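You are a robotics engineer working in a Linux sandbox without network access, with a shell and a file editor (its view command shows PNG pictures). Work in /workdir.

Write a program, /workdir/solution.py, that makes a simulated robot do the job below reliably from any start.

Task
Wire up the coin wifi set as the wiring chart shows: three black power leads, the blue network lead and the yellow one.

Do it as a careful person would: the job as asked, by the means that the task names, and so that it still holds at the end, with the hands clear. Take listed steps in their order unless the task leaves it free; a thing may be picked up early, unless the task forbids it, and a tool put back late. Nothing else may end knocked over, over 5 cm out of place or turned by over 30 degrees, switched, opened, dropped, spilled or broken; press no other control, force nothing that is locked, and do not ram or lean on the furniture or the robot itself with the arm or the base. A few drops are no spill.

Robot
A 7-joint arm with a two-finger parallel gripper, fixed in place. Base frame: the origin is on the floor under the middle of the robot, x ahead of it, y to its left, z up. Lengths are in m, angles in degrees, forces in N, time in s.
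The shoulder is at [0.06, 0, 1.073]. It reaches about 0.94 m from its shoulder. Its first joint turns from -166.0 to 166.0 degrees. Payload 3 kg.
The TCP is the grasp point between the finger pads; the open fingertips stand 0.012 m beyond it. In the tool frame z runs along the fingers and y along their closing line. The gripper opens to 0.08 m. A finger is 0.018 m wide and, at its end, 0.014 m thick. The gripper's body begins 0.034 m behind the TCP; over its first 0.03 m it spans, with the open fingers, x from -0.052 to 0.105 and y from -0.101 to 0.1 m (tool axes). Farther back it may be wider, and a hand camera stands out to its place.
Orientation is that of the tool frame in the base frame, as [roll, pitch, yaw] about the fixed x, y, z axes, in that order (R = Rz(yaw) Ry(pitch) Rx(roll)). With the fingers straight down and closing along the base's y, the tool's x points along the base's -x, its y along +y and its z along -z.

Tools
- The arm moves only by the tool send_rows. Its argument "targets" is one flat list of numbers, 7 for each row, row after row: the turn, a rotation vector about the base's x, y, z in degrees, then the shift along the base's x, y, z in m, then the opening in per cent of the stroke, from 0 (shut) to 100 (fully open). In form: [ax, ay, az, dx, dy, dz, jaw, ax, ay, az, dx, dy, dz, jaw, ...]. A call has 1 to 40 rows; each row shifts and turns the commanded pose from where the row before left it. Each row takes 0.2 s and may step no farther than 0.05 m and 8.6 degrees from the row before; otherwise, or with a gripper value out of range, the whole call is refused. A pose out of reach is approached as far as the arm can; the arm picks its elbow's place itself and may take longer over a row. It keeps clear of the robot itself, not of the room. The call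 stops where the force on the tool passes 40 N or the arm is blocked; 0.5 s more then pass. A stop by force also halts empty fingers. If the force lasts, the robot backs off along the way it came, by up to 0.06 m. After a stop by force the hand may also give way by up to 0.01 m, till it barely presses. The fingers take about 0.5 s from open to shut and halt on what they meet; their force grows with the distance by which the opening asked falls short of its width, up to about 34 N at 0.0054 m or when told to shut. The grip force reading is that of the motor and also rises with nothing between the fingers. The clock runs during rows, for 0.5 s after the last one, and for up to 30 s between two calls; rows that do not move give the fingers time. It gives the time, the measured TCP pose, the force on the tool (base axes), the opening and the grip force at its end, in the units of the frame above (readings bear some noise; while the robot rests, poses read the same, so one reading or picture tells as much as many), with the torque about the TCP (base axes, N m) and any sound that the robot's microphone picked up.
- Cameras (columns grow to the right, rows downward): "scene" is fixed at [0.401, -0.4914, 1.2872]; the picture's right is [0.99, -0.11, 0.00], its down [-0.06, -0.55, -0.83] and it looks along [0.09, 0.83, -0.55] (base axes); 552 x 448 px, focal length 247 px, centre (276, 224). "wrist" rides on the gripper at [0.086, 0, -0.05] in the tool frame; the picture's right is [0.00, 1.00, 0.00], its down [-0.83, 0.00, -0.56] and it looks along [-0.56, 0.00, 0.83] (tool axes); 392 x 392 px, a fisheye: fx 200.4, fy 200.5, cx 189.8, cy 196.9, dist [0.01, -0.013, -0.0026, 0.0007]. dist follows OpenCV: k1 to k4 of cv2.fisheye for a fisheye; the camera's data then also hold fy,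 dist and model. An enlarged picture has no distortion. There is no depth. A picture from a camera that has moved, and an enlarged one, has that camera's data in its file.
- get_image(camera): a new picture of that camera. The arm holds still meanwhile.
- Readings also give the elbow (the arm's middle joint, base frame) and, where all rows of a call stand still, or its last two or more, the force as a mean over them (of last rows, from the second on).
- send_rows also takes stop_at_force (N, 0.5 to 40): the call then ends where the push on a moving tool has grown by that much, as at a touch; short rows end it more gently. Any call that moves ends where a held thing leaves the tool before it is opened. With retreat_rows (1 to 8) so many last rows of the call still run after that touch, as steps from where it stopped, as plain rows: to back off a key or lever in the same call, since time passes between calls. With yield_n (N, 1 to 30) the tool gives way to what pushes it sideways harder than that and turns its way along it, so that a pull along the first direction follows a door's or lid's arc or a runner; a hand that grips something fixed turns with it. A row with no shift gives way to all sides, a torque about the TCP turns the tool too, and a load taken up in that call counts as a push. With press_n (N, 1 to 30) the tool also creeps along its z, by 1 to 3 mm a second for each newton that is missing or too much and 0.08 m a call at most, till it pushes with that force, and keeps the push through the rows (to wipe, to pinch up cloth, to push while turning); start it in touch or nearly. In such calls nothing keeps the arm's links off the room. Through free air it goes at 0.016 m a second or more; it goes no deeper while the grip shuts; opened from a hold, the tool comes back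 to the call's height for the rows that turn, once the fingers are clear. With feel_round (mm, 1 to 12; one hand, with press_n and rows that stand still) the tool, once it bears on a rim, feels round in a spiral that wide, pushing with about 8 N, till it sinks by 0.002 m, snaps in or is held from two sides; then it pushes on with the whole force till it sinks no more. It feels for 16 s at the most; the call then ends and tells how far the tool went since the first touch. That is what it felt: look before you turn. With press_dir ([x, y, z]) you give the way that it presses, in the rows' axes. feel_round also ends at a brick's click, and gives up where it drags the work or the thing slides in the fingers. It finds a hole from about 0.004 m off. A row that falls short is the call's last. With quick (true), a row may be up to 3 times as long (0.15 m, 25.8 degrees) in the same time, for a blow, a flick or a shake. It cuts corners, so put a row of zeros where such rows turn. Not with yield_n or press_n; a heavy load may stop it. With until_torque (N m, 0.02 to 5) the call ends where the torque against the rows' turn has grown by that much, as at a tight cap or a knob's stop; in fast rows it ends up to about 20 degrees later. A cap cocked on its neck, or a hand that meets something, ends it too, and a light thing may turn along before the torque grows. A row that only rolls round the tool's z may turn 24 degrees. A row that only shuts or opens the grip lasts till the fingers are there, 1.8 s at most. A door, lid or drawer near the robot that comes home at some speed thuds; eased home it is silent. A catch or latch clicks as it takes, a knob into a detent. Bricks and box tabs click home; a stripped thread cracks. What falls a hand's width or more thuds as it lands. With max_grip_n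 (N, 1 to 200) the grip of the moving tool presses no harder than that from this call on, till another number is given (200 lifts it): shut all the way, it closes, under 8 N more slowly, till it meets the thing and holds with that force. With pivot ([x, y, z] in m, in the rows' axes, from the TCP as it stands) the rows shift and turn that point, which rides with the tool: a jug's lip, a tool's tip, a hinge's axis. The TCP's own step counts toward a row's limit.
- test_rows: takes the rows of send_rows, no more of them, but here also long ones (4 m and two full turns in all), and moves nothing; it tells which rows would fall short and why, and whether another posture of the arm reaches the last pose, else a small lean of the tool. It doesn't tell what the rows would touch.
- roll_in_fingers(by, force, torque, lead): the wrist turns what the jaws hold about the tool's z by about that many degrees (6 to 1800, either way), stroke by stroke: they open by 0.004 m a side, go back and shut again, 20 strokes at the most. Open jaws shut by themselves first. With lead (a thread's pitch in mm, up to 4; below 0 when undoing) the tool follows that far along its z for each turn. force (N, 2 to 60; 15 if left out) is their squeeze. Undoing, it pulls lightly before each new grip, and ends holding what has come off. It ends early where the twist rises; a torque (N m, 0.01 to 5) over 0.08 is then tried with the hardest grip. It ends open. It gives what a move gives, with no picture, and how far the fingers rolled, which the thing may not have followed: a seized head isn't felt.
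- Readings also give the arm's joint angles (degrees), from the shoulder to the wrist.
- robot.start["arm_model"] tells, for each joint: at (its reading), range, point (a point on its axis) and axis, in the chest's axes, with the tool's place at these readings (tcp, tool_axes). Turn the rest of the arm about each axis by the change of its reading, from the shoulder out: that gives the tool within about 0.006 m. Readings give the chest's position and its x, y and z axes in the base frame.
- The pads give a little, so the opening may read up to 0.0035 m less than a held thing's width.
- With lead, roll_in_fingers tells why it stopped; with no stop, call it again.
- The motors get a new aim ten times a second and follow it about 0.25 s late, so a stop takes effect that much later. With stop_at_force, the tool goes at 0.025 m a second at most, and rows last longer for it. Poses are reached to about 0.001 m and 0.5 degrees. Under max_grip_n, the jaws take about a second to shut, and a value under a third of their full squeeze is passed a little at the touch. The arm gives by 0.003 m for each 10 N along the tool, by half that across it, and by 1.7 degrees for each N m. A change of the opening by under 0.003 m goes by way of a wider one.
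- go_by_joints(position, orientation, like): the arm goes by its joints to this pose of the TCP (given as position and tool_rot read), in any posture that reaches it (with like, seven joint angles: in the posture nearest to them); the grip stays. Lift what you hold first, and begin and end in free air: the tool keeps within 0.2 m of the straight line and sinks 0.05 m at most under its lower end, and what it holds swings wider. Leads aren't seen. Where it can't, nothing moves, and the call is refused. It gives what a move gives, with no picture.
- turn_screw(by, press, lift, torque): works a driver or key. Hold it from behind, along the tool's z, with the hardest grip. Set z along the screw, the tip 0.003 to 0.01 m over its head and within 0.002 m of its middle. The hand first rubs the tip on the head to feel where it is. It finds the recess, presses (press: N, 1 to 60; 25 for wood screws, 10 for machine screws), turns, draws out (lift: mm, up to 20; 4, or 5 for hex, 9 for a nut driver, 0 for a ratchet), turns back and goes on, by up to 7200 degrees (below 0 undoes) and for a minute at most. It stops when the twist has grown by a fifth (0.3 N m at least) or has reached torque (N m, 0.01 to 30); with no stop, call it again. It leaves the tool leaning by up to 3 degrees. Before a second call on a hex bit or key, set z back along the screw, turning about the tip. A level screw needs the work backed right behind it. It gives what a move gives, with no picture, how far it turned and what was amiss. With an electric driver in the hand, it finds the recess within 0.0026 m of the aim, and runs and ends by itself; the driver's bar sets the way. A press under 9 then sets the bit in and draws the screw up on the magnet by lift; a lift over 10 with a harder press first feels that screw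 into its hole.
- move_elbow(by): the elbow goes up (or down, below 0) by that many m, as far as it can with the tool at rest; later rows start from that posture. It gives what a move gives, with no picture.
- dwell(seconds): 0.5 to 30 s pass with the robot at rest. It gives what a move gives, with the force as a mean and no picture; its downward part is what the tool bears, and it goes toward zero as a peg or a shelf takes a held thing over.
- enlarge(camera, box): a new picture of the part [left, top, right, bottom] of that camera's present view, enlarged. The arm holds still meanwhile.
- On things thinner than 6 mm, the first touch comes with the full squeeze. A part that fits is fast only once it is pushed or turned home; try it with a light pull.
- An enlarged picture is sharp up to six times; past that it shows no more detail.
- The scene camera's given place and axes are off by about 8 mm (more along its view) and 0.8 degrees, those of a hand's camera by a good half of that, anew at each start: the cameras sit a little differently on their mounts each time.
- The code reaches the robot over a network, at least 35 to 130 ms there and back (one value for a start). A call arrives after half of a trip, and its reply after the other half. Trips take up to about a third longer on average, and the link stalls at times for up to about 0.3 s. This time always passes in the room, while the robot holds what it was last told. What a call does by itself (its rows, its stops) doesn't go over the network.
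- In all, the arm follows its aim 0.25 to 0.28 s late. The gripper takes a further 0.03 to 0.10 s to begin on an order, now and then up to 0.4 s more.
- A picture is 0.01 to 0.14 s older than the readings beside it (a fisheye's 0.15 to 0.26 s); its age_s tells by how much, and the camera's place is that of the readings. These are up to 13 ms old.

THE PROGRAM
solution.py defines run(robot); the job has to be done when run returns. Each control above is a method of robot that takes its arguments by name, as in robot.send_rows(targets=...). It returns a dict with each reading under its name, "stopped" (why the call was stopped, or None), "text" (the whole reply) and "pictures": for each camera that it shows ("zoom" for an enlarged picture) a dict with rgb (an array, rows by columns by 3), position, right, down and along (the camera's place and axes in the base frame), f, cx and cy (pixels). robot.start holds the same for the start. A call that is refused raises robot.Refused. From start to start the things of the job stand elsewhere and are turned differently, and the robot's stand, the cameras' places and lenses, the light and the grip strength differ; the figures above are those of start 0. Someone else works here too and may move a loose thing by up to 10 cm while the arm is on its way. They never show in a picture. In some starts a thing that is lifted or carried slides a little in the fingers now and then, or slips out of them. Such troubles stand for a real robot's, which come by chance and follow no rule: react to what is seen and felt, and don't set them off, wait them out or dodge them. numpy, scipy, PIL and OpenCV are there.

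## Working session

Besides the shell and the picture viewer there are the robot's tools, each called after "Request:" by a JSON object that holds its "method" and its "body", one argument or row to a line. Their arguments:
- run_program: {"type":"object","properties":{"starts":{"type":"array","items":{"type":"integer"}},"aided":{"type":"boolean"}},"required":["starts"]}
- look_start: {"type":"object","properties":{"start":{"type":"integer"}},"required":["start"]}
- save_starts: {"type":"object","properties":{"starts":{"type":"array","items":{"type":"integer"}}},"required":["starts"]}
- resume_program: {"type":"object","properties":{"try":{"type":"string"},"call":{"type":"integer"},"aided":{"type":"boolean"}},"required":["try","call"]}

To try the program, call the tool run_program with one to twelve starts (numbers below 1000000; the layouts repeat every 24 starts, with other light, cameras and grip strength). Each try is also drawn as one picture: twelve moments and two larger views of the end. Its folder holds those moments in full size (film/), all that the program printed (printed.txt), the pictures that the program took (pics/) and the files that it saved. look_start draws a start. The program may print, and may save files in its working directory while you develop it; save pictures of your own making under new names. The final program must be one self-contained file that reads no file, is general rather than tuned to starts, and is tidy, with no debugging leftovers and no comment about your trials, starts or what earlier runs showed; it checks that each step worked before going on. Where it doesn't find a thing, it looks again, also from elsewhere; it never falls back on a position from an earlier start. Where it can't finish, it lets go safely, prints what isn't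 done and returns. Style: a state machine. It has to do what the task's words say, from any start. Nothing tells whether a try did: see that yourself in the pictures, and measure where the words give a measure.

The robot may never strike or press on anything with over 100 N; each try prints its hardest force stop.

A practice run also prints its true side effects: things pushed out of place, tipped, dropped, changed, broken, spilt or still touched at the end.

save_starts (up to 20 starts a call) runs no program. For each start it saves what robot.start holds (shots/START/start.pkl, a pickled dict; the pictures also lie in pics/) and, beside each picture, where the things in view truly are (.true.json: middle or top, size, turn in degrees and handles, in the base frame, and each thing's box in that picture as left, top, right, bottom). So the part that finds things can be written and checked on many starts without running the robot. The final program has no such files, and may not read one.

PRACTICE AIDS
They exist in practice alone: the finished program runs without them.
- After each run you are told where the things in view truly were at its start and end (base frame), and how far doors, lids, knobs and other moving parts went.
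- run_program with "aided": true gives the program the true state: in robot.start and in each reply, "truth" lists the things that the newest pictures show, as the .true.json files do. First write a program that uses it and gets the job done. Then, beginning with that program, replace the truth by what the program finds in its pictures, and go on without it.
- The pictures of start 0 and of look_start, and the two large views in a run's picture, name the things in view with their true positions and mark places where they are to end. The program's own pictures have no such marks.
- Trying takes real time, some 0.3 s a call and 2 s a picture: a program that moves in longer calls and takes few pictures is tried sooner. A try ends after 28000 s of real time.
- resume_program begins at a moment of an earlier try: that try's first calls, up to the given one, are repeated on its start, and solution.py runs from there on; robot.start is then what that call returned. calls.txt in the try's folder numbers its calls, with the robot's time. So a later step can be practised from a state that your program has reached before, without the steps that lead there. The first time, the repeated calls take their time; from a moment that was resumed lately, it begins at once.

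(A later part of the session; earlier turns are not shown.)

```bash
cd /workdir && cat src/e_sheet.py src/f_cables.py src/b_coarse.py
```

```text
# ---------------------------------------------------------------- the table seen from above

TABLE_EDGE = -0.30      # the table's front edge in the row frame
CABLE_Z, PLUG_Z = 0.002, 0.006


def over_wood(rgb, table, res):
    """A picture of the table divided by the bare wood's own colour and shading."""
    a = rgb.astype(np.float32) + 3
    small = cv2.resize(np.dstack([a, table.astype(np.float32)]), None, fx=0.25, fy=0.25, interpolation=cv2.INTER_AREA)
    light, tint, wood = np.log(small[..., 1]), np.log(small[..., 1:3] / small[..., :1]), small[..., 3] > 0.99
    if wood.any():
        wood &= light > np.percentile(light[wood], 70) - 0.5
        wood &= abs(tint - np.median(tint[wood], axis=0)).max(2) < 0.10
    small *= (cv2.erode(wood.astype(np.float32), np.ones((3, 3))) + 1e-4 * wood)[..., None]
    small = cv2.GaussianBlur(small, (0, 0), 0.002 / res) + 0.02 * cv2.GaussianBlur(small, (0, 0), 0.008 / res)
    small += 1e-4 * small.mean((0, 1)) + 1e-12
    return a / cv2.resize(small[..., :3] / small[..., 3:], a.shape[1::-1])


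class Sheet:
    """Enlarged pictures from one place, laid on the table in the row frame and sorted by colour."""

    def __init__(self, views, row, lo, hi, res):
        self.lo, self.res, self.eye = np.array(lo, float), res, row.local(views[0].p)
        self.shape = tuple(int(n) for n in np.ceil((np.array(hi) - lo) / res))
        x = self.lo[0] + np.arange(self.shape[0])[:, None] * res
        table = ((x > TABLE_EDGE + 0.003) & (x < -0.001)).astype(np.float32)
        total, weight = np.zeros(self.shape + (3,), np.float32), np.zeros(self.shape, np.float32)
        for view in views:
            lens = np.array([[view.f, 0, view.cx - 0.5], [0, view.fy, view.cy - 0.5], [0, 0, 1]])
            H = lens @ view.R.T @ np.c_[row.R[:, 1] * res, row.R[:, 0] * res, row.world([*lo, CABLE_Z]) - view.p]
            fade = np.outer(*(ramp(np.minimum(np.arange(n), np.arange(n)[::-1]), 1, 25) for n in view.rgb.shape[:2]))
            rgb, inside = (cv2.warpPerspective(image, H, self.shape[::-1], flags=cv2.INTER_LINEAR | cv2.WARP_INVERSE_MAP)
                           for image in (view.rgb, fade.astype(np.float32)))
            inside *= table
            left, top, width, height = cv2.boundingRect((inside > 0).view(np.uint8))
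            if min(width, height) > 24:
                part = np.s_[top:top + height, left:left + width]
                total[part] += inside[part][..., None] * over_wood(rgb[part], inside[part] > 0, res)
                weight[part] += inside[part]
        self.seen = (weight > 0).astype(np.float32)
        r, g, b = cv2.split((total + 1e-9) / (weight[..., None] + 1e-9))
        cool, warm = ramp(b / r, 1.7, 2.3), (r + g) / 2 - b
        blue, yellow = ramp(b - r, 0.1, 0.5) * cool, ramp(warm, 0.15, 0.55)
        dark, grey = ramp(g, 0.8, 0.45), ramp(b / r, 1.02, 1.22)
        plain = 1 - np.maximum(cool, ramp(warm, 0.1, 0.3))
        black = np.maximum(dark * (0.35 + 0.65 * grey), ramp(b / r, 1.15, 1.3) * ramp(r, 0.9, 0.6)) * plain
        self.ink = {"black": black, "blue": blue, "yellow": yellow}
        self.signed = {name: (ink - 0.5) * self.seen for name, ink in self.ink.items()}
        self.metal = np.maximum(grey * ramp(b, 0.45, 0.7), ramp(np.minimum(r, b), 1.1, 1.3)) * (1 - yellow)
        self.by_blue = cv2.dilate(blue, self.disc(0.02))        # here shadows on the wood are tinted and look like things
        sheen = self.by_blue * ramp(cv2.erode(g, self.disc(0.0015)), 0.35, 0.45)
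        self.thing = np.maximum(np.maximum(black, self.metal) * (1 - sheen), np.maximum(blue, yellow))

    def disc(self, size):
        return cv2.getStructuringElement(cv2.MORPH_ELLIPSE, (int(size / self.res) | 1,) * 2)

    def place(self, index):
        return self.lo + np.asarray(index) * self.res

    def flat(self, points):
        """Where points in the room show on the sheet (x, y)."""
        points = np.asarray(points, float)
        return self.eye[:2] + (points - self.eye)[..., :2] * (self.eye[2] - CABLE_Z) / (self.eye[2] - points[..., 2:])

    def lift(self, xy, z):
        """The point at height z that shows at xy."""
        return np.r_[self.eye[:2] + (xy - self.eye[:2]) * (self.eye[2] - z) / (self.eye[2] - CABLE_Z), z]

    def at(self, layer, xy):
        """Values of a layer at a 2-D grid of places."""
        k = ((xy - self.lo) / self.res).astype(np.float32)
        return cv2.remap(layer, k[..., 1], k[..., 0], cv2.INTER_LINEAR)


# ---------------------------------------------------------------- plugs

def barrel(x0, r0, x1, r1):
    t = np.arange(12) * np.pi / 6
    return np.vstack([np.c_[np.full(12, x), r * np.cos(t), r * np.sin(t)] for x, r in ((x0, r0), (x1, r1))])


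def block(x0, x1, y, z):
    return box_edges(x0, x1, -y, y, -z, z, n=2)


# Each kind's tip, body and boot about the plug's middle, with x towards the tip.
SHAPES = {
    "power": (barrel(0.0135, 0.0027, 0.022, 0.0025), barrel(-0.0135, 0.006, 0.0135, 0.006),
              barrel(-0.023, 0.003, -0.0135, 0.0044)),
    "net": (block(0.013, 0.025, 0.0058, 0.004), block(-0.013, 0.013, 0.0073, 0.0056),
            barrel(-0.023, 0.003, -0.013, 0.0044)),
}
KIND = {"black": "power", "blue": "net", "yellow": "net"}
HALF_WIDTH = {"power": 0.006, "net": 0.0075}


class Plug:
    """A plug's middle and the way that its tip points, in the row frame."""

    def __init__(self, colour, p, yaw, score=0.0):
        self.colour, self.kind, self.p, self.yaw, self.score = colour, KIND[colour], np.array(p, float), wrap(yaw), score

    def parts(self):
        return [self.p + shape @ turn(UP, self.yaw).T for shape in SHAPES[self.kind]]

    def axis(self, back=0.013, ahead=0.013):
        return self.p + np.linspace(-back, ahead, 9)[:, None] * heading(self.yaw)

    def rear(self):
        return self.p - 0.023 * heading(self.yaw)

    def offset(self, other):
        """How far the ends of two plugs lie from each other."""
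        return np.linalg.norm(self.axis() - other.axis(), axis=1).max()


def stencil(sheet, plug):
    """Masks of a plug's tip, its coloured part and the rim round it as the sheet shows them, along its own axes."""
    half = np.round(np.array([0.036, 0.019]) / sheet.res).astype(int)
    masks = []
    for part in plug.parts():
        k = (sheet.flat(part) - sheet.flat(plug.p)) @ turn(UP, plug.yaw)[:2, :2] / sheet.res + half
        fine = np.zeros(3 * (2 * half + 1), np.uint8)
        cv2.fillConvexPoly(fine, cv2.convexHull(np.round(3 * k[:, ::-1] + 1).astype(np.int32)), 1)
        masks.append(cv2.resize(fine.astype(np.float32), None, fx=1 / 3, fy=1 / 3, interpolation=cv2.INTER_AREA))
    tip, body, boot = masks
    solid = np.maximum(body, boot)
    away = cv2.distanceTransform((np.maximum(solid, tip) < 0.5).astype(np.uint8), cv2.DIST_L2, 3) * sheet.res
    u, v = (np.indices(tip.shape) - half[:, None, None]) * sheet.res
    rim = (away < 0.0035) * (1 - np.maximum(solid, tip)) * (u > u[boot > 0.5].min() + 0.001)
    return tip * (1 - solid), solid, rim.astype(np.float32), u, v


def fit_plug(sheet, plug, reach=0.008, swing=18):
    """The plug moved to where its outline fits the sheet best, with a score from 0 to about 1."""
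    for shift, angles in ((reach, np.arange(-swing, swing + 1, 6)), (0.003, np.arange(-4, 5, 1.0))):
        tip, solid, rim, u, v = stencil(sheet, plug)
        middle, n = sheet.flat(plug.p), int(shift / sheet.res)
        grid = (np.dstack(np.indices(np.add(tip.shape, 2 * n))) - np.array(tip.shape) // 2 - n) * sheet.res
        fits = []
        for angle in angles:
            xy = middle + grid @ turn(UP, plug.yaw + angle)[:2, :2].T
            fit = cv2.matchTemplate(sheet.at(sheet.signed[plug.colour], xy), solid - 0.9 * rim, cv2.TM_CCORR) / solid.sum()
            if plug.kind == "power":
                fit += 0.2 * cv2.matchTemplate(sheet.at(sheet.metal, xy), tip / tip.sum(), cv2.TM_CCORR)
            fits.append(fit)
        fits = np.array(fits)
        weight = np.maximum(fits - fits.max() + 0.01, 0)
        a, i, j = ndimage.center_of_mass(weight)
        yaw = plug.yaw + np.interp(a, np.arange(len(angles)), angles)
        middle = middle + turn(UP, yaw)[:2, :2] @ (np.array([i, j]) - n) * sheet.res
        plug = Plug(plug.colour, sheet.lift(middle, plug.p[2]), yaw)
    xy = middle + np.dstack([u, v]) @ turn(UP, plug.yaw)[:2, :2].T
    colour, metal, seen = (sheet.at(layer, xy) for layer in (sheet.ink[plug.colour], sheet.metal, sheet.seen))

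    def share(layer, mask):
        return float((layer * mask).sum() / ((mask * (0.2 + 0.8 * seen)).sum() + 1e-6))

    flanks = [share(colour, solid * (side * v > 0.003) * (end * u > 0)) for side in (-1, 1) for end in (-1, 1)]
    plug.score = (0.6 * share(colour, solid) + 0.4 * np.sort(flanks)[:2].mean() - 0.4 * share(colour, rim)
                  - 0.3 * share(colour, rim * (u > 0.014)) + 0.5 * min(share(metal, tip), 0.4)
                  - 0.6 * (1 - share(colour, solid * (u < -0.017))) - 0.1)
    return plug


def find_plugs(sheet, colour, count, taken=()):
    """Up to count loose plugs of a colour, the clearest first; taken are plugs already known."""
    step = 0.002 / sheet.res
    ink = cv2.resize(sheet.ink[colour], None, fx=1 / step, fy=1 / step, interpolation=cv2.INTER_AREA)
    grid, width = (np.dstack(np.indices((17, 17))) - 8) * 0.002, HALF_WIDTH[KIND[colour]]
    best, way = np.zeros_like(ink), np.zeros_like(ink)
    for yaw in range(0, 180, 15):
        u, v = abs(grid @ turn(UP, yaw)[:2, :2]).transpose(2, 0, 1)
        core = ramp(u, 0.014, 0.012) * ramp(v, width + 0.0005, width - 0.0015)
        rim = ramp(u, 0.014, 0.012) * ramp(abs(v - width - 0.003), 0.003, 0.001)
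        fit = cv2.filter2D(ink, -1, (core / core.sum() - 0.5 * rim / rim.sum()).astype(np.float32))
        way[fit > best], best = yaw, np.maximum(best, fit)
    peaks = np.argwhere((best == cv2.dilate(best, np.ones((5, 5)))) & (best > 0.4))
    fits = []
    for i, j in sorted(peaks, key=lambda k: -best[tuple(k)])[:2 * count + len(taken) + 4]:
        p = sheet.lift(sheet.place((np.array([i, j]) + 0.5) * step), PLUG_Z)
        fits += [fit_plug(sheet, Plug(colour, p, way[i, j] + flip)) for flip in (0, 180)]
    found = []
    for plug in sorted(fits, key=lambda f: -f.score):
        others = [sheet.flat(other.axis(0.02, 0.016)) for other in (*taken, *found)]
        if plug.score > 0.35 and all(cKDTree(o).query(sheet.flat(plug.axis(0.008, 0.008)))[0].min() > 0.007 for o in others):
            found.append(plug)
    return found[:count]


# ---------------------------------------------------------------- following cables

CABLE_LENGTH = {"black": 0.555, "blue": 0.535, "yellow": 0.358}      # from boot to boot
PLUG_LENGTH = 0.048
STRIDE = 0.003


def cable_costs(sheet, colour, plugs):
    """What it costs to follow a cable across each spot: nothing on it, a little where it may be hidden."""
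    own = cv2.GaussianBlur(sheet.ink[colour], (0, 0), 0.001 / sheet.res)
    cover = np.max([ink for name, ink in sheet.ink.items() if name != colour], axis=0)
    bodies = np.zeros(sheet.shape, np.float32)
    for plug in plugs:
        for part in plug.parts()[:2]:
            k = (sheet.flat(part) - sheet.lo) / sheet.res
            cv2.fillConvexPoly(bodies, cv2.convexHull(np.round(k[:, ::-1]).astype(np.int32)), 1)
    cover = cv2.dilate(np.maximum(cover, bodies), np.ones((3, 3)))
    return np.minimum(3 * ramp(own * (1 - bodies), 0.8, 0.0) ** 2, 3 - 2.4 * cover)


def follow(sheet, costs, colour, plug, others):
    """Follow the cable from a plug along all its likely ways.

    Gives the best (cost, path) to each of the other plugs, the (cost, path) of ways that leave the picture,
    and the path as far as the cable shows clearly.
    """
    turns = np.radians([-28, -16, -8, -3, 0, 3, 8, 16, 28])
    bend = 1.5 * abs(turns) + 7 * turns ** 2
    mouths = np.array([sheet.flat(other.rear()) for other in others]).reshape(-1, 2)
    inward = np.radians([other.yaw for other in others])
    xy = sheet.flat(plug.rear()) + np.array([[0, 0], [1, 0], [-1, 0], [0, 1], [0, -1]]) * 0.0015
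    way, cost = np.full(5, np.radians(plug.yaw + 180)), np.zeros(5)
    trail, joins, exits, clearest = [], {}, {}, (np.inf,)

    def path(step, k):
        points = []
        for places, parents in trail[step::-1]:
            points.append(places[k])
            k = parents[k]
        return np.array(points[::-1])

    for step in range(int(1.2 * CABLE_LENGTH[colour] / STRIDE)):
        parent = np.repeat(np.arange(len(way)), len(turns))
        way, cost = (way[:, None] + turns).ravel(), (cost[:, None] + bend).ravel()
        xy = xy[parent] + STRIDE * np.c_[np.cos(way), np.sin(way)]
        k = tuple(np.clip(np.round((xy - sheet.lo) / sheet.res).astype(int), 0, np.array(sheet.shape) - 1).T)
        cost = cost + costs[k]
        order = np.argsort(cost)
        order = order[cost[order] < cost.min() + 14]
        cells = np.floor(np.c_[xy / 0.0012, way % (2 * np.pi) / 0.14])[order] @ [1e7, 1e3, 1]
        keep = order[np.sort(np.unique(cells, return_index=True)[1])][:900]
        gone = (sheet.seen[k] == 0)[keep] | (xy[keep] < sheet.lo).any(1) | (xy[keep] > sheet.place(sheet.shape)).any(1)
        xy, way, cost = xy[keep], way[keep], cost[keep]
        trail.append((xy, parent[keep]))
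        if step * STRIDE < CABLE_LENGTH[colour]:
            clearest = min(clearest, (cost[0] - 0.4 * step, step, 0))
        for i in np.flatnonzero(gone)[:20]:
            spot = tuple(np.round(xy[i] / 0.01))
            if cost[i] < exits.get(spot, (np.inf,))[0]:
                exits[spot] = cost[i], step, i
        miss = np.linalg.norm(xy[:, None] - mouths, axis=2)
        total = cost[:, None] + (miss / 0.003) ** 2 + 14 * (1 - np.cos(way[:, None] - inward))
        total += min((((step + 1) * STRIDE - CABLE_LENGTH[colour]) / 0.014) ** 2, 12)
        for j, i in enumerate(total.argmin(0)):
            if miss[i, j] < 0.006 and total[i, j] < joins.get(j, (np.inf,))[0]:
                joins[j] = total[i, j], step, i
        cost = np.where(gone, np.inf, cost)
        if cost.min() > 90:
            break
    return ({j: (c, path(step, i)) for j, (c, step, i) in joins.items()},
            [(c, path(step, i)) for c, step, i in sorted(exits.values())[:6]], path(*clearest[1:]))


def course(sheet, plug, mate, plugs):
    """Points along a lead from a plug's tip on. Where that plug wasn't found, the lead is followed from its mate."""
    start = plug or mate
    joins, _, path = follow(sheet, cable_costs(sheet, start.colour, plugs), start.colour, start, [mate] if plug and mate else [])
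    if joins and joins[0][0] < 45:
        path = joins[0][1]
    elif plug and len(path) > 7:
        ways = unit(path[3:] - path[:-3])
        path = path[:3 + np.r_[(ways[3:] * ways[:-3]).sum(1) < 0.78, True].argmax()]
    if plug:
        way, unseen = heading(plug.yaw)[:2], 0.0
    else:
        path = path[::-1]
        way, unseen = unit(path[0] - path[:6][-1]), CABLE_LENGTH[mate.colour] - len(path) * STRIDE
    return np.vstack([path[0] + np.arange(PLUG_LENGTH + unseen, 0, -STRIDE)[:, None] * way, path])


def link_costs(sheet, ends, plugs):
    """For each two black plugs, how unlikely it looks that one cable joins them."""
    costs, links = cable_costs(sheet, "black", plugs), np.full((6, 6), 32.0)
    traced = [follow(sheet, costs, "black", end, ends) for end in ends]
    for i, j in itertools.combinations(range(len(ends)), 2):
        ways = [50.0] + [traced[a][0][b][0] for a, b in ((i, j), (j, i)) if b in traced[a][0]]
        for (cost_a, a), (cost_b, b) in itertools.product(traced[i][1], traced[j][1]):
            apart = np.linalg.norm(a[-1] - b[-1])
            if apart > 0.003 and (len(a) + len(b)) * STRIDE + apart < CABLE_LENGTH["black"] + 0.02:
                ways.append(cost_a + cost_b + 14 + 20 * apart)
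        links[i, j] = links[j, i] = min(ways)
    return links


class Pairing:
    """Which of the six black plugs share a lead, judged from the cables and from how the plugs have moved."""

    ORDERS = np.array(list(itertools.permutations(range(6))))
    WAYS = np.array([m for m in ORDERS if (m[m] == range(6)).all() and (m != range(6)).all()])

    def __init__(self):
        self.ends, self.handled, self.cost = None, [], np.zeros(len(self.WAYS))

    def moved(self, plug, now):
        """The hand has taken this plug and left it as now (None: nobody knows where)."""
        for i, end in enumerate(self.ends or ()):
            if plug and end is plug:
                self.ends[i] = now
                self.handled.append(i)

    def update(self, sheet, plugs):
        """Match the plugs with those of the last look; where that leaves a doubt, follow the cables."""
        found = [plug for plug in plugs if plug.colour == "black"]
        ends = (found + [None] * 6)[:6]

        def apart(old, new):
            return np.array([[a.offset(b) if a and b else np.nan for b in new] for a in old])

        if self.ends is None:
            beside = np.nan_to_num(np.clip((apart(ends, ends) - 0.05) / 0.015, 0, 5), nan=3)
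            cost = beside[range(6), self.WAYS].sum(1) / 2
        else:
            lost, fixed = np.moveaxis([[(bool(a) != bool(b), a in plugs and a is not b) for b in ends] for a in self.ends], 2, 0)
            surprise = np.log1p((np.nan_to_num(apart(self.ends, ends)) + 0.15 * lost) / 0.003) + 10 * fixed
            cost = np.full(len(self.WAYS), np.inf)
            same = (self.WAYS[:, self.ORDERS][:, None] == self.ORDERS[:, self.WAYS].swapaxes(0, 1)).all(3)
            for k, way in enumerate(self.WAYS):
                move = surprise * np.where(np.isin(way, self.handled), 2.4, 3.8)[:, None]     # a handled plug drags its mate
                total = self.cost[k] + move[range(6), self.ORDERS].sum(1)
                cost = np.minimum(cost, np.where(same[:, k], total, np.inf).min(1))
        if np.sort(cost)[1] < cost.min() + 12:
            seen = link_costs(sheet, found, plugs)[range(6), self.WAYS].sum(1) / 2
            cost = cost + 0.5 * np.maximum(seen - seen.min() - 3, 0)
        self.ends, self.handled, self.cost = ends, [], np.minimum(cost - cost.min(), 25)

    def pairs(self):
        return [(self.ends[i], self.ends[j]) for i, j in enumerate(self.WAYS[self.cost.argmin()]) if i < j]


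# ---------------------------------------------------------------- finding the row of devices

def blue_mask(rgb):
    a = rgb.astype(float)
    return (a[..., 2] > 1.5 * a[..., 0] + 8) & (a[..., 2] > 1.18 * a[..., 1])


def clear_pixels(view):
    """Pixels that show the room, not the lens's rim or the open hand."""
    v, u = np.mgrid[:view.rgb.shape[0], :view.rgb.shape[1]]
    if view.k is None:
        return np.ones(u.shape, bool)
    side = abs(u - view.cx)
    return (np.hypot(u - view.cx, v - view.cy) < 205) & (v < 335) & ~((v > 245) & (side > 62) & (v > 130 + side))


def find_row(views):
    """Rough frame of the row from the outlines of the blue coin timer and the black hub, with its misfit."""
    timer = [box_edges(0, 0.16, -0.092, 0.092, 0, 0.055), box_edges(0.06, 0.16, -0.092, 0.092, 0.055, 0.26)]
    hub, apron = box_edges(0, 0.08, 0.16, 0.29, 0, 0.055), box_edges(-0.2, -0.01, -0.15, 0.3, 0, 0)
    seen = []
    for view in views:
        m = cv2.morphologyEx(blue_mask(view.rgb).astype(np.uint8), cv2.MORPH_CLOSE, np.ones((5, 5)))
        n, label, stats, middle = cv2.connectedComponentsWithStats(cv2.morphologyEx(m, cv2.MORPH_OPEN, np.ones((5, 5))))
        if n < 2 or stats[1:, 4].max() < 300:
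            continue
        k = 1 + stats[1:, 4].argmax()
        a, clear = view.rgb.astype(float), clear_pixels(view)
        grey = a.mean(2)
        level = np.percentile(grey[clear], 85)
        wood = (a[..., 1] > 1.12 * a[..., 2]) & (grey > 0.6 * level)
        blue = ndimage.binary_fill_holes(label == k)
        seen.append((view, clear, blue & clear, (grey < 0.45 * level) & ~blue, wood, middle[k]))
    if not seen:
        return None, 9.0

    def misfit(q):
        frame, total = Frame([q[0], q[1], TABLE_Z], q[2]), 0.0
        for view, clear, blue, dark, wood, _ in seen:
            def outline(*bodies):
                m = np.zeros(clear.shape, np.uint8)
                for body in bodies:
                    view.hull(frame.world(body), m)
                return m.view(bool) & clear
            t = outline(*timer)
            total += 1 - np.count_nonzero(t & blue) / max(1, np.count_nonzero(t | blue))
            for body, expected in ((hub, dark), (apron, wood)):
                m = outline(body) & ~t
                total += 0.4 * (np.count_nonzero(m & ~expected) + 50) / (np.count_nonzero(m) + 100)
        return total / len(seen)

    c = seen[0][0].on_plane(seen[0][5], [0, 0, TABLE_Z + 0.11])
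    steps = (-0.08, -0.04, 0.0, 0.04, 0.08)
    guesses = [np.r_[(c - 0.09 * heading(a))[:2] + [dx, dy], a]
               for a in bearing(c) + np.arange(-75, 76, 15) for dx in steps for dy in steps]
    spread = np.vstack([np.zeros(3), np.diag([0.02, 0.02, 10.0])])
    best = min((minimize(misfit, g, method="Nelder-Mead", options=dict(initial_simplex=g + spread, maxfev=120))
                for g in sorted(guesses, key=misfit)[:4]), key=lambda r: r.fun)
    return Frame([best.x[0], best.x[1], TABLE_Z], best.x[2]), best.fun
```

```bash
cd /workdir && cat dev/build.sh dev/p_run.py dev/sl.sh dev/lg.sh dev/t18.py dev/ed.py; ls; ls tries 2>/dev/null | tail -20
```

```text
#!/bin/bash
cd /workdir; cat src/*.py "$@" > solution.py; python3 -m py_compile solution.py


import pickle, time, traceback
import ctypes
_c = ctypes.CDLL('libc.so.6'); _c.mallopt(-3, 32 << 20); _c.mallopt(-1, 1 << 30); cv2.setNumThreads(1)
LOG = open('log.txt', 'w')
np.set_printoptions(precision=1, suppress=True, linewidth=170)
def log(*a): print(*a, file=LOG, flush=True)
def mm(p): return np.round(np.asarray(p) * 1000, 1)
def pl(p): return p and f"{p.colour[:3]}({p.p[0]*1000:.0f},{p.p[1]*1000:.0f},{p.yaw:.0f}|{p.score:.2f})"
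LAID = []; _pl = plan_landing
def plan_landing(*a): LAID.append(_pl(*a)); return LAID[-1]
class Spy:
    def __init__(self, robot):
        self.r, self.n, self.pics, self.start, self.Refused, self.truth, self.job = robot, 0, 0, robot.start, robot.Refused, robot.start.get('truth'), None
    def __getattr__(self, name):
        def call(**k):
            before = self.job and np.array(self.job.arm.reply['position']); out = getattr(self.r, name)(**k); self.n += 1
            if name in ('get_image', 'enlarge'):
                self.pics += 1
                if name == 'get_image': self.truth = out.get('truth')
            elif self.job and name == 'send_rows' and not out.get('stopped') and 'press_n' not in k and np.linalg.norm(before + np.reshape(k['targets'], (-1, 7))[:, 3:6].sum(0) - out['position']) > .008:
                log('      ', self.n, 'short', mm(self.job.arm.frame.local(out['position'])), out['tool_rot'], out['joint angles'], out['text'][:200].replace('\n', ' '))
            elif self.job and (out.get('stopped') or out.get('heard') or len(k) > 1):
                f = self.job.arm.frame
                log('      ', self.n, name[:4], {a: b for a, b in k.items() if a not in ('targets', 'press_dir')}, mm(f.local(out['position'])), 'F', np.array(out['contact_force']) @ f.R, out['finger_gap'], str(out.get('stopped') or '')[:90], out.get('heard', ''))
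            return out
        return call
_shed = Job.shed
def shed(job): _shed(job); log('      SHED', mm(job.arm.p), job.arm.angles)
Job.shed = shed
def run(robot):
    spy = Spy(robot); job = spy.job = Job(spy); arm = job.arm; state = job.find_devices; rec = []; t0 = time.time()
    if 'resume' in globals(): state = resume(job) or state
    while state:
        name = state.__name__
        try: state = state()
        except Exception: log(traceback.format_exc()); print('CRASH', name); break
        f = arm.frame; T = [t for t in spy.truth or [] if 'plug' in t['name']]
        note = ''
        if name == 'survey': note = f'{f.o.tolist()} {f.yaw} {arm.mount.tolist()}'
        if name == 'sort_out':
            note = ' '.join(map(pl, job.loose)) + f' | in {list(job.plugged)} margin {np.sort(job.pairing.cost)[1]:.1f}'
            if T:
                def near(p): return min(range(len(T)), key=lambda i: np.linalg.norm(f.local(T[i]['centre']) - p.p))
                bad = [pl(p) for p in job.loose if np.linalg.norm(f.local(T[near(p)]['centre']) - p.p) > .008]
                if bad: note += f' FALSE {bad}'
                if len(T) == 10 and any(p.colour == 'black' for p in job.loose):
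                    if any(a and b and near(a) ^ 1 != near(b) for a, b in job.pairing.pairs()): note += ' MISPAIRED'
                side = [mm(f.local(t['centre'])[:2]).tolist() for t in T if 'net' in t['name'] and t['tilt'] > 86 and t['foot_top_z'][1] - t['foot_top_z'][0] > .0145 and t['centre'][2] < .75]
                if side: note += f' SIDE {side}'
                odd = [(mm(f.local(t['centre'])).tolist(), t['tilt']) for t in T if not -.002 < f.local(t['centre'])[2] < .009 and f.local(t['centre'])[0] < -.016]
                if odd: note += f' RAISED {odd}'
            if len(job.loose) + len(job.plugged) < 10: note += ' MISSING'
            rec.append(dict(pics=spy.pics, call=spy.n, truth=spy.truth, o=f.o, yaw=f.yaw, mount=arm.mount, plugged={s: p.colour for s, p in job.plugged.items()}))
            pickle.dump(rec, open('rec.pkl', 'wb'))
        if name in ('make_way', 'approach'):
            g = job.step.grasp; note = f'{pl(job.step.plug)} -> {job.step.socket} cost {g.cost:.1f} {"BACK" * g.backwards} {f'PITCH {g.angles[1]:.0f} ' * int(g.angles[1] > 0)}roll {g.angles[2]:.0f} z {g.p[2]*1000:.1f}'
        if name == 'pinch': g = job.step.grasp; note = f'{pl(job.step.plug)} s {np.linalg.norm(job.step.line - g.p[:2], axis=1).argmin() * 3 - 48} at {mm(g.p[:2])} gap {arm.gap}'
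        if name == 'brush': note = f'{pl(job.step.plug)} way {mm(job.step.stroke[0])} {job.step.stroke[1]}'
        if name in ('tip_over', 'stretch'): note = f'at {mm(arm.p)} {arm.angles}'
        if name == 'hoist': note = f'landing {pl(job.step.landing)}'
        if name in ('shift', 'lay_down'): note = f'to {pl(LAID[-1]) if LAID else None} at {mm(arm.p[:2])}'
        if name == 'scan' and job.doubtful: note = str(job.doubtful)
        if name == 'take': note = f'gap {arm.gap} held {None if job.held is None else mm(job.held)}'
        if name == 'carry' and state == job.insert and T:
            w = arm.look(); arm.zoom(w, arm.p + box_edges(-.032, .032, -.01, .01, 0.006, .012) @ arm.R.T)
            T = [t for t in spy.truth if 'plug' in t['name']]
            t = min(T, key=lambda t: np.linalg.norm(f.local(t['centre']) - arm.p)); note = f"true held {mm(f.local(t['centre']) - arm.p)} tilt {t['tilt']} pic {spy.pics} j {arm.reply['joint angles']}"
        if name == 'sort_out' and len(rec) > 8 and len(rec[-9]['plugged']) >= len(job.plugged): print('STUCK'); state = None
        if (name, state and state.__name__) not in (('choose', 'make_way'), ('scan', 'sort_out'), ('choose', 'pinch'), ('choose', 'brush')): log(spy.n, f"{arm.reply['clock']:.0f}s/{time.time()-t0:.0f}", name, '>', state and state.__name__, note)
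    print('plugged', len(job.plugged), 'tries', list(job.tries.values()))
#!/bin/bash
# short log: states only, plus unusual calls
for d in /workdir/runs/$1*; do echo "== $(basename $d)"; /workdir/dev/lg.sh $(basename $d) | python3 -c "
import sys,re
for l in sys.stdin:
    l=l.rstrip()
    if l.startswith('   '):
        if re.search(r'SHED|feel|pop|thud|limit|blocked|left|short|crack',l): print('   ',l.strip()[:170])
        continue
    if re.search(r'find_devices > survey|survey > scan|take > carry|finish',l): continue
    m=re.match(r'(\d+) (\S+) sort_out > choose (.*?) ?margin (\S+)(.*)',l)
    if m:
        if m[5].strip() or float(m[4])<8 and 'bla' in m[3]: print(m[1],'scan','margin',m[4],m[5])
        continue
    m=re.match(r'(\d+) \S+ carry > insert true held (\[.*?\]) tilt (\d+)',l)
    if m:
        h=[float(x) for x in m[2][1:-1].split()]
        if abs(int(m[3])-90)>5 or abs(h[1])>1 or not -1.5<h[0]<4.5: print(m[1],'held',h,m[3])
        continue
    if 'carry > insert' in l: continue
    print(re.sub(r' \d+s/\d+','',l).replace('approach > take ','').replace(' roll 0 z 13.2','')[:200])
"; tail -1 $d/log.txt | cut -c1-30; done
#!/bin/bash
# full log without routine lines
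sed -e 's/stopped in row \([0-9]*\): the force on the tool changed by as much as was asked; the commanded p/FS\1 /' -e "s/'stop_at_force'/saf/;s/'press_n'/press/;s/'feel_round'/feel/;s/'max_grip_n'/grip/;s/it sank and bears again, or is held from two sides; the commanded pose/sank/;s/| in \[.*\]\( margin\)/\1/" /workdir/runs/$1*/log.txt | grep -v -e 'insert > try_hold' -e 'try_hold > scan' -e 'make_way > app' -e 'grip: 200} .* 0.0[278][0-9]*  $'
exec(open('/workdir/dev/lib.py').read())
r=Run(sys.argv[1]); ims=[]; a=sys.argv[2:]
calls=[x['call'] for x in r.rec]
if not a: a=calls
elif '-' in a[0]: lo,hi=map(int,a[0].split('-')); a=[c for c in calls if lo<=c<=hi]
for c in a:
    i=calls.index(int(c)); im=r.photo(i,.001 if len(a)<7 else .0015).copy(); cv2.putText(im,str(c),(5,20),0,.6,(255,0,0),2); ims.append(im)
save(tile(ims,1 if len(ims)<3 else 2 if len(ims)<7 else 3))
def sub(path, *pairs):
    s=open(path).read()
    for a,b in pairs:
        assert s.count(a)==1, (s.count(a), a)
        s=s.replace(a,b)
    open(path,'w').write(s)
def between(path, a, b, new):
    s=open(path).read(); i=s.index(a); j=s.index(b,i+1) if b else len(s)
    open(path,'w').write(s[:i]+new+s[j:])
__pycache__
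dev
old
pics
runs
shots
solution.py
src
start0
v
```

View /workdir/start0/pics/000_scene.png

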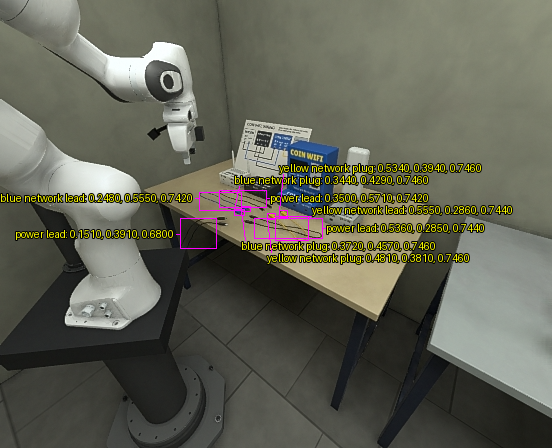

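```bash
cd /workdir && cat dev/lib.py; ls runs | tail -40; ls shots | head -50; cat dev/p_x11.py dev/p_x10.py
```

```text
import glob, json, os, pickle, sys, time
from PIL import Image
for _f in sorted(glob.glob('/workdir/src/*.py')):
    exec(compile(open(_f).read(), _f, 'exec'))
def loadpic(path):
    path=path.replace('.png','')
    d=json.load(open(path+'.json')); d['rgb']=np.array(Image.open(path+'.png').convert('RGB')); return d
def load(path,mount=None): return View(loadpic(path),mount)
def save(im,path='/workdir/v/a.png'): Image.fromarray(np.asarray(im).astype(np.uint8)).save(path)
def tile(ims,cols):
    h=max(i.shape[0] for i in ims); w=max(i.shape[1] for i in ims)
    rows=(len(ims)+cols-1)//cols; W=np.zeros((h*rows,w*cols,3),np.uint8)
    for k,i in enumerate(ims):
        if i.ndim==2: i=np.dstack([i]*3)
        W[h*(k//cols):h*(k//cols)+i.shape[0],w*(k%cols):w*(k%cols)+i.shape[1]]=i
    return W
np.set_printoptions(precision=4,suppress=True,linewidth=170)
class Run:
    def __init__(s,name):
        s.dir=sorted(glob.glob(f'/workdir/runs/{name}*'))[-1]; s.rec=pickle.load(open(s.dir+'/rec.pkl','rb'))
        s.files=[f for f in sorted(glob.glob(s.dir+'/pics/*.png'),key=lambda f:int(os.path.basename(f).split('_')[0])) if not os.path.basename(f).startswith('000')]
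        r=s.rec[0]; s.row=Frame(r['o'],r['yaw']); s.mount=r['mount']
    def view(s,k): return load(s.files[k-1],s.mount)
    def sheet(s,i):
        n=s.rec[i]['pics']; return Sheet([s.view(k) for k in range(n-9,n+1)],s.row,(-.31,-.42),(0.005,.68),.0006)
    def plugged(s,i): return {k:seated(c,k) for k,c in s.rec[i]['plugged'].items()}
    def loose(s,i,sh):
        L=[]
        for c,n in dict(black=6,blue=2,yellow=2).items():
            t=[p for p in s.plugged(i).values() if p.colour==c]
            if len(t)<n: L+=find_plugs(sh,c,n-len(t),t)
        return L
    def photo(s,i,res=.001):
        n=s.rec[i]['pics']; V=[s.view(k) for k in range(n-9,n+1)]
        y,x=np.meshgrid(.62-np.arange(int(.97/res))*res,.02-np.arange(round(.35/res))*res)
        G=s.row.world(np.stack([x,y,0*x+.002],-1)); best=np.full(x.shape,-1e9); im=np.zeros(x.shape+(3,),np.uint8)
        for v in V:
            uv=v.pixel(G); d=np.minimum(uv.min(-1),(392-uv).min(-1)); k=d>best; best[k]=d[k]; im[k]=v.sample(G)[k]
        return im
def pl(p): return p and f"{p.colour[:3]}({p.p[0]*1000:.0f},{p.p[1]*1000:.0f},{p.yaw:.0f}|{p.score:.2f})"
def show(sh):
    im=np.full(sh.shape+(3,),255.)
    for lay,c in ((sh.metal,(255,0,255)),(sh.ink['black'],(0,0,0)),(sh.ink['blue'],(0,80,255)),(sh.ink['yellow'],(230,180,0))):
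        im=im*(1-lay[...,None])+lay[...,None]*c
    im[sh.seen==0]=(200,255,200)
    return np.ascontiguousarray(im.astype(np.uint8))
def draw(sh,P,im):
    for p in P:
        for part in p.parts():
            k=(sh.flat(part)-sh.lo)/sh.res
            cv2.polylines(im,[cv2.convexHull(np.round(k[:,::-1]*8).astype(np.int32))],True,(255,0,0),1,cv2.LINE_AA,3)
    return im
import ctypes
_c = ctypes.CDLL('libc.so.6'); _c.mallopt(-3, 32 << 20); _c.mallopt(-1, 1 << 30); cv2.setNumThreads(1)
011_start27
012_start27
013_start27
014_start27
014_start34
015_start27
016_start27
016_start34
017_start27
017_start34
018_start25
018_start26
018_start28
018_start29
019_start25
019_start30
019_start31
019_start32
019_start33
019_start41
020_start31
020_start32
021_start25
021_start31
021_start32
021_start41
022_start31
022_start32
022_start35
022_start36
022_start37
022_start41
023_start37
024_start32
025_start25
025_start26
025_start28
025_start30
025_start32
025_start37
0
1
10
11
12
13
14
15
16
17
18
19
2
20
21
22
23
3
4
5
6
7
8
9

def resume(job):
    """stress test: mess the net leads up, then wire only these"""
    arm = job.arm; state = job.find_devices
    while state != job.choose: state = state()
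    log('SURVEYED'); rng = np.random.default_rng(int(arm.frame.o[0] * 1e4))
    for w in CHART['black']: job.tries[w] = TRIES
    for colour in ('blue', 'yellow'):
        a, b = job.pairs(colour)[0]
        if not (a and b): continue
        if a.p[0] > b.p[0]: a, b = b, a
        line, heights = course(job.sheet, a, b, job.plugs()), relief(job.sheet, a, job.plugs())
        for k in range(int((PLUG_LENGTH + rng.uniform(0.06, 0.16)) / STRIDE), len(line) - 4):
            g = pinch_at(job.sheet, heights, job.room(), arm, colour, line[k], bearing(line[k - 3] - line[k + 3]))
            if g: break
        if not g: continue
        job.step = Step(0, None, a, b, g); job.step.line = line
        if job.pinch() == job.shift:
            arm.move(np.r_[-0.17, arm.p[1], 0.22], step=0.02); arm.move(arm.p, arm.angles + [rng.choice([-70, 70]), 0, 0])
            arm.move(np.r_[-0.17, arm.p[1] + rng.uniform(-.05, .05), 0.03], step=0.01); job.let_go(0.016)
        job.scan(); job.sort_out(); log('MESSED', colour, k * 3 - 48)
    return job.scan

SHOTS = []
def peek(job, plug, tag):
    arm = job.arm
    sh = job.close_up(Grasp(0, plug.p, (plug.yaw, 0, 0), 0.03)); seen = fit_plug(sh, plug, 0.025, 30); f = arm.frame
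    T = [t for t in arm.robot.truth if 'plug' in t['name'] and plug.colour in t['name']]
    t = min(T, key=lambda t: np.linalg.norm(f.local(t['centre']) - plug.p))
    log('PEEK', tag, 'pic', arm.robot.pics, pl(seen), mm(f.local(t['centre'])), t['tilt'], t['foot_top_z']); return seen
def touch(job, p, angles, z):
    arm = job.arm; arm.opening = 0; angles = np.r_[arm.wrist_yaw(p, angles[0]), angles[1:]]
    job.travel(np.r_[p[:2], 0.045], angles); arm.settle(np.r_[p[:2], 0.045], angles)
    arm.move(np.r_[p[:2], z], angles, step=0.0012, stop_at_force=2); log('TOUCH', mm(arm.p), arm.force)
def wipe(job, way, n, force):
    arm = job.arm
    arm.press(-UP, force, 4); log('PRESSED', mm(arm.p), arm.force)
    for k in range(n):
        arm.send(np.tile(np.r_[0, 0, 0, 0.0015 * way], (3, 1)), press_n=force, press_dir=[0, 0, -1])
    arm.move(arm.p + 0.03 * UP, step=0.006)
def resume(job):
    key = restore(job); arm = job.arm
    job.scan(); job.sort_out()
    colour = 'blue' if '37' in key else 'yellow'
    plug = min((p for p in job.loose if p.colour == colour), key=lambda p: p.p[0]); plug = peek(job, plug, 'start')
    if key[-3:] in ('658', '785'):
        touch(job, plug.p, (plug.yaw, 0, 0), 0.02); arm.press(-UP, 6, 8); log('PRESSED', mm(arm.p), arm.force); arm.move(arm.p + 0.03 * UP, step=0.006)
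        plug = peek(job, plug, 'pressed')
        for s in (1, -1, -1):
            way = s * heading(plug.yaw + 90)
            touch(job, plug.p - 0.002 * way, (plug.yaw, 0, -s * 15), 0.02); wipe(job, way, 6, 4)
            plug = peek(job, plug, f'rolled {s}')
    return job.finish
```

```bash
cd /workdir && dev/lg.sh 025_start32 | cut -c1-260 | sed -n 1,90p
```

```text
SURVEYED
       54 send {saf: 3} [-229.9  386.4   13.5] F [ 0.3 -0.5  0. ] 0.0139  
       55 send {saf: 3} [-231.   385.5   13.7] F [0.6 1.  0.5] 0.0139  
       56 send {grip: 200} [-231.7  385.2   13.5] F [0.3 0.4 0.9] 0.0036  
       60 send {grip: 200} [-169.4  355.8   30.9] F [0.2 0.1 0.5] 0.0156  
MESSED blue 135
       85 send {saf: 3} [-67.5 -94.4  12.6] F [ 0.   0.7 -0.2] 0.0144  
       86 send {grip: 200} [-67.5 -94.4  12.6] F [0.3 0.2 0. ] 0.0036  
       90 send {grip: 200} [-169.7 -122.7   29.8] F [-0.4 -0.2 -1.1] 0.0157  
MESSED yellow 177
118 128s/157 sort_out > choose bla(-46,230,-96|0.71) bla(-164,92,-112|0.70) bla(-202,107,-113|0.68) bla(-173,-10,121|0.59) bla(-157,-0,140|0.59) bla(-86,233,-96|0.54) blu(-103,370,-133|0.88) blu(-144,232,-93|0.88) yel(-109,-78,47|0.77) yel(-178,-69,143|0.65)  
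123 142s/163 approach > take blu(-104,370,-135|0.88) -> modem LAN cost 2.8  roll 0 z 16.6
       129 send {saf: 3} [-98.8 375.4  17.4] F [0.9 0.1 0.4] 0.023  
       130 send {saf: 3} [-99.7 374.   16.6] F [ 0.5  0.2 -0.1] 0.0228  
       131 send {grip: 8} [-99.4 373.6  16.4] F [ 0.4 -0.7  0.8] 0.0149  
       132 send {grip: 200} [-99.4 373.6  16.5] F [ 0.6 -0.4  0.3] 0.0141  
      SHED [-102.   372.7  120.2] [225.1  40.2  -0.2]
135 159s/181 take > carry gap 0.0141 held [  5.9   0.  -10.5]
142 170s/199 carry > insert true held [  8.1  -0.4 -10.6] tilt 90 pic 68 j [52.8, 39.2, -19.8, 112.7, 23.3, 32.0, 17.2]
       143 send {saf: 16} [-19.7 390.5  36.1] F [-2.5  1.7  1.5] 0.0141 FS18 o snap
       144 send {press: 3} [-19.9 390.4  36. ] F [1.9 2.7 1.6] 0.0141  
       145 send {saf: 14} [-19.8 390.3  35.9] F [-0.6  1.8  1.7] 0.0141 FS8 os 
       150 go_b {'position': [0.5122, 0.0573, 1.1049], 'orientation': [-179.8, -25.9, 179.8], 'like': [7.221681155002267, 0, 0, 100, 0, 100, np.float64(7.334320510206027)]} [-98.1 122.6 364.5] F [-0.8 -0.3 -0.1] 0.0799  
162 188s/224 sort_out > choose bla(-46,229,-96|0.71) bla(-203,104,-112|0.69) bla(-164,92,-113|0.69) bla(-173,-10,121|0.62) bla(-157,-0,140|0.56) bla(-86,234,-97|0.52) blu(-130,231,-89|0.87) yel(-109,-78,47|0.75) yel(-178,-69,143|0.64)  margin 21.2 SIDE [[-108.
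166 198s/228 approach > take blu(-130,230,-89|0.87) -> timer NET IN cost 0.0  roll 0 z 13.6
       172 send {saf: 3} [-129.5  231.8   14.5] F [ 0.5  0.4 -0.4] 0.0229  
       173 send {saf: 3} [-129.4  231.9   14.7] F [ 0.5 -0.9  0.6] 0.0229  
       174 send {grip: 8} [-129.3  231.8   13.7] F [1.  0.2 0. ] 0.0148  
       175 send {grip: 200} [-129.3  231.8   13.7] F [-1.1  0.7 -1. ] 0.0142  
176 211s/238 take > carry gap 0.0142 held [ 1.4  0.  -7.7]
185 222s/258 carry > insert true held [ 3.1  0.1 -8.4] tilt 90 pic 83 j [14.9, 30.2, -18.9, 130.8, 24.4, 22.1, -24.5]
       186 send {saf: 16} [-15.4   0.3  33.3] F [-2.2  0.9  3.1] 0.0142 FS18 o snap
       187 send {press: 3} [-15.4   0.4  33.3] F [ 2.5 -1.2  1.7] 0.0142  
       188 send {saf: 14} [-15.4   0.2  33.3] F [-1.3  0.2  2.7] 0.0142 FS7 os 
       193 go_b {'position': [0.5134, 0.054, 1.1093], 'orientation': [179.9, -25.7, 179.8], 'like': [6.791941300105801, 0, 0, 100, 0, 100, np.float64(7.035307244317011)]} [-96.8 119.6 368.4] F [-0.5  0.  -0.4] 0.0798  
205 238s/281 sort_out > choose bla(-46,230,-96|0.72) bla(-166,92,-113|0.70) bla(-204,104,-112|0.66) bla(-86,233,-96|0.62) bla(-173,-10,121|0.59) bla(-157,-0,140|0.58) yel(-178,-69,143|0.65) yel(-110,-77,47|0.63)  margin 21.2 SIDE [[-108.5, -72.4]] RAISED [([-1
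209 249s/286 approach > take yel(-179,-67,141|0.65) -> aerial LAN cost 0.0  roll 0 z 13.6
       215 send {saf: 3} [-178.4  -66.4   14.5] F [0.1 0.7 0.1] 0.0231  
       216 send {saf: 3} [-177.5  -68.3   13.5] F [-0.8 -1.  -0.1] 0.0231  
       217 send {grip: 8} [-177.4  -68.4   13.6] F [ 0.1 -0.3  0.1] 0.0117  
       218 send {grip: 200} [-177.4  -68.4   13.6] F [ 0.4 -0.  -0.2] 0.011  
       221 send {grip: 200} [-177.7  -68.1   21.5] F [-0.3 -0.3 -0.4] 0.0108  
      SHED [-177.2  -67.8  121.4] [140.9  40.   -0. ]
224 269s/301 take > stretch gap 0.0107 held [  2.1   0.  -15.5]
224 269s/301 stretch > lay_down at [-177.2  -67.8  121.4] [140.9  40.   -0. ]
225 271s/303 lay_down > tip_over to yel(-240,-60,150|-0.98) at [-240.5  -62.4]
       227 send {saf: 2.5} [-240.5  -60.4   21.7] F [0.2 0.1 0.4] 0.0107 FS13 o 
       228 send {grip: 200} [-240.5  -60.4   21.7] F [-0.3  0.1 -1.3] 0.0158  
       229 send {saf: 5} [-227.3  -38.8   23.1] F [-0.4 -0.8 -0.5] 0.0158  
       230 send {grip: 200} [-227.3  -38.9   23. ] F [-0.1 -0.6  0.2] 0.0158  
232 285s/316 tip_over > scan at [-226.8  -37.9   74.9] [150.3   0.1  25. ]
       235 go_b {'position': [0.5174, 0.0528, 1.1066], 'orientation': [-179.8, -26.0, 179.5], 'like': [6.584797367668417, 0, 0, 100, 0, 100, np.float64(6.997122850645383)]} [-92.5 118.2 366. ] F [ 0.7 -0.5  0.5] 0.0794  
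247 295s/329 sort_out > choose bla(-165,92,-113|0.70) bla(-45,230,-96|0.70) bla(-204,104,-112|0.69) bla(-173,-11,121|0.59) bla(-85,233,-96|0.59) bla(-157,-1,139|0.58) yel(-115,-72,31|0.89) yel(-243,-65,149|0.66)  margin 21.2 SIDE [[-114.5, -68.4]] RAISED [([-2
252 306s/334 approach > take yel(-243,-63,149|0.66) -> aerial LAN cost 0.0  roll 0 z 13.6
       257 send {saf: 3} [-240.   -65.    13.1] F [ 0.3 -0.  -0.1] 0.0229  
       258 send {saf: 3} [-241.   -63.3   14.1] F [-1.1  0.1  0.6] 0.0229  
       259 send {grip: 8} [-241.1  -63.4   14.1] F [-0.  -0.3 -0.2] 0.0174  
       260 send {grip: 200} [-241.1  -63.4   14.1] F [-0.6  0.3  0. ] 0.017  
      SHED [-242.8  -62.8  119.5] [149.   54.9   0.2]
263 323s/345 take > stretch gap 0.017 held [ 1.8  0.  -8.1]
263 323s/345 stretch > lay_down at [-242.8  -62.8  119.5] [149.   54.9   0.2]
264 326s/348 lay_down > tip_over to yel(-240,-20,138|-0.46) at [-240.1  -20.1]
       266 send {saf: 2.5} [-239.   -20.6   21.4] F [-0.5  0.   0. ] 0.0169  
       268 send {saf: 5} [-256.   -39.2   23.1] F [-0.3 -0.3  0. ] 0.0219  
271 339s/360 tip_over > scan at [-255.4  -39.6   74.5] [138.2   0.1 -25. ]
       272 short [-221.    -6.6  142.5] [-159.9, -4.8, -72.6] [-163.9, 12.9, 163.6, 172.9, 61.9, -2.2, -170.9] clock: 341.2 position: [0.3895, -0.0722, 0.8833] tool_rot: [-159.9, -4.8, -72.6] contact_force: [0.4, -0.4, 0.1] ft_torque: [0.02, 0.01, -0.04] finge
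       273 short [-220.2   -4.6  143.2] [-160.0, -4.8, -73.1] [-164.9, 13.0, 164.9, 173.2, 60.2, -2.2, -168.5] clock: 341.9 position: [0.3903, -0.0702, 0.884] tool_rot: [-160.0, -4.8, -73.1] contact_force: [0.2, -0.2, -0.3] ft_torque: [-0.02, 0.03, -0.02] fing
285 343s/366 scan > check_socket ['modem LAN']
       286 short [-214.7    4.5  141. ] [-160.5, -4.7, -75.8] [-162.8, 11.5, 164.8, 173.2, 55.5, -3.9, -159.4] clock: 345.4 position: [0.3958, -0.0611, 0.8818] tool_rot: [-160.5, -4.7, -75.8] contact_force: [0.3, 0.1, 0.0] ft_torque: [0.01, 0.01, 0.0] finger_g
289 348s/369 check_socket > scan 
       290 short [-214.8    4.6  141.1] [-160.4, -4.7, -75.8] [-162.8, 11.5, 164.8, 173.2, 55.5, -3.9, -159.4] clock: 349.3 position: [0.3957, -0.061, 0.8819] tool_rot: [-160.4, -4.7, -75.8] contact_force: [-0.1, 0.3, 0.4] ft_torque: [0.0, -0.02, -0.01] finger
302 350s/379 sort_out > choose bla(-174,-9,119|0.75) bla(-158,-0,137|0.70) bla(-204,105,-112|0.57) bla(-166,93,-112|0.56) bla(-16,351,-69|0.55) bla(-47,232,-96|0.45) yel(-114,-70,31|0.97) yel(-235,-19,128|0.92)  margin 16.6 FALSE ['bla(-16,351,-69|0.55)'] MISP
       303 short [-216.5    5.4  138.6] [-160.9, -4.7, -75.2] [-162.8, 11.3, 164.6, 173.4, 54.7, -3.7, -159.1] clock: 357.5 position: [0.394, -0.0602, 0.8794] tool_rot: [-160.9, -4.7, -75.2] contact_force: [-0.5, 0.9, 0.3] ft_torque: [0.02, -0.04, -0.03] finge
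306 358s/383 approach > take yel(-235,-19,129|0.92) -> aerial LAN cost 0.0  roll 0 z 13.6
       307 short [-219.9    1.1  127.4] [-163.1, -4.2, -71.7] [-161.0, 9.4, 160.9, 172.7, 53.2, -2.0, -162.7] clock: 359.7 position: [0.3906, -0.0645, 0.8682] tool_rot: [-163.1, -4.2, -71.7] contact_force: [0.7, -0.8, -0.3] ft_torque: [0.06, -0.02, 0.0] finger
310 363s/384 take > scan gap 0.0801 held [ 4.  0. -7.]
       311 short [-218.9    2.4  128.5] [-163.1, -4.2, -72.7] [-163.2, 9.4, 163.5, 172.8, 51.9, -2.0, -160.1] clock: 363.5 position: [0.3916, -0.0632, 0.8693] tool_rot: [-163.1, -4.2, -72.7] contact_force: [0.2, 0.7, -0.7] ft_torque: [0.0, 0.02, -0.01] finger_
323 365s/390 scan > check_socket ['timer NET IN']
       324 short [-205.5    2.4  121.9] [-164.0, -3.9, -79.9] [-164.6, 5.4, 164.9, 171.1, 44.7, -3.3, -145.5] clock: 367.3 position: [0.405, -0.0632, 0.8627] tool_rot: [-164.0, -3.9, -79.9] contact_force: [0.0, 0.0, 0.2] ft_torque: [-0.04, -0.01, 0.03] finger_
327 370s/393 check_socket > scan 
       328 short [-205.1    2.9  122. ] [-164.0, -3.9, -79.9] [-164.5, 5.4, 164.8, 171.1, 44.4, -3.4, -145.2] clock: 371.1 position: [0.4054, -0.0627, 0.8628] tool_rot: [-164.0, -3.9, -79.9] contact_force: [0.2, 0.5, -0.2] ft_torque: [0.04, -0.01, 0.02] finger
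340 372s/407 sort_out > choose bla(-174,-10,118|0.71) bla(-35,343,41|0.68) bla(-158,-1,137|0.67) bla(-15,296,-75|0.61) bla(-30,248,-85|0.56) bla(-23,267,-86|0.56) yel(-114,-70,31|0.95) yel(-235,-19,128|0.85)  margin 3.5 FALSE ['bla(-35,343,41|0.68)', 'bla(-15,
       341 short [-199.1    0.5  117.8] [-164.2, -3.8, -83.6] [-163.8, 3.1, 164.5, 169.8, 45.1, -4.1, -141.8] clock: 383.3 position: [0.4114, -0.0651, 0.8586] tool_rot: [-164.2, -3.8, -83.6] contact_force: [-0.7, 0.2, 0.2] ft_torque: [0.03, 0.03, -0.02] finger
344 384s/412 approach > choose yel(-114,-70,31|0.95) -> aerial LAN cost 0.0  roll 0 z 13.6
       345 short [-194.3   -3.4  114.1] [-164.6, -3.3, -86.6] [-164.5, 1.4, 164.6, 168.5, 44.7, -3.8, -138.7] clock: 386.7 position: [0.4162, -0.069, 0.8549] tool_rot: [-164.6, -3.3, -86.6] contact_force: [0.9, 0.0, -0.7] ft_torque: [0.01, 0.02, 0.02] finger_g
348 390s/415 brush > scan yel(-114,-70,31|0.95) way [0. 0. 0.] 0.045
       349 short [-193.3   -3.4  113.8] [-164.6, -3.2, -87.1] [-164.6, 1.2, 164.8, 168.4, 44.4, -3.9, -137.9] clock: 390.4 position: [0.4172, -0.069, 0.8546] tool_rot: [-164.6, -3.2, -87.1] contact_force: [0.2, 0.2, 0.5] ft_torque: [0.02, 0.0, -0.03] finger_ga
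361 391s/429 sort_out > choose bla(-174,-10,119|0.71) bla(-158,-1,137|0.67) bla(-288,96,-92|0.66) bla(-14,272,95|0.58) bla(-87,239,92|0.52) bla(-166,93,-112|0.43) yel(-114,-70,31|0.92) yel(-235,-19,128|0.83)  margin 25.0 FALSE ['bla(-288,96,-92|0.66)', 'bla(-1
       362 short [-190.7   -4.   111.9] [-164.6, -3.2, -88.7] [-163.9, 0.2, 164.6, 167.6, 46.0, -4.2, -137.4] clock: 402.4 position: [0.4198, -0.0696, 0.8527] tool_rot: [-164.6, -3.2, -88.7] contact_force: [0.5, 0.1, 0.6] ft_torque: [-0.01, 0.02, 0.0] finger_g
365 403s/435 approach > choose yel(-114,-70,31|0.92) -> aerial LAN cost 0.0  roll 0 z 13.6
```

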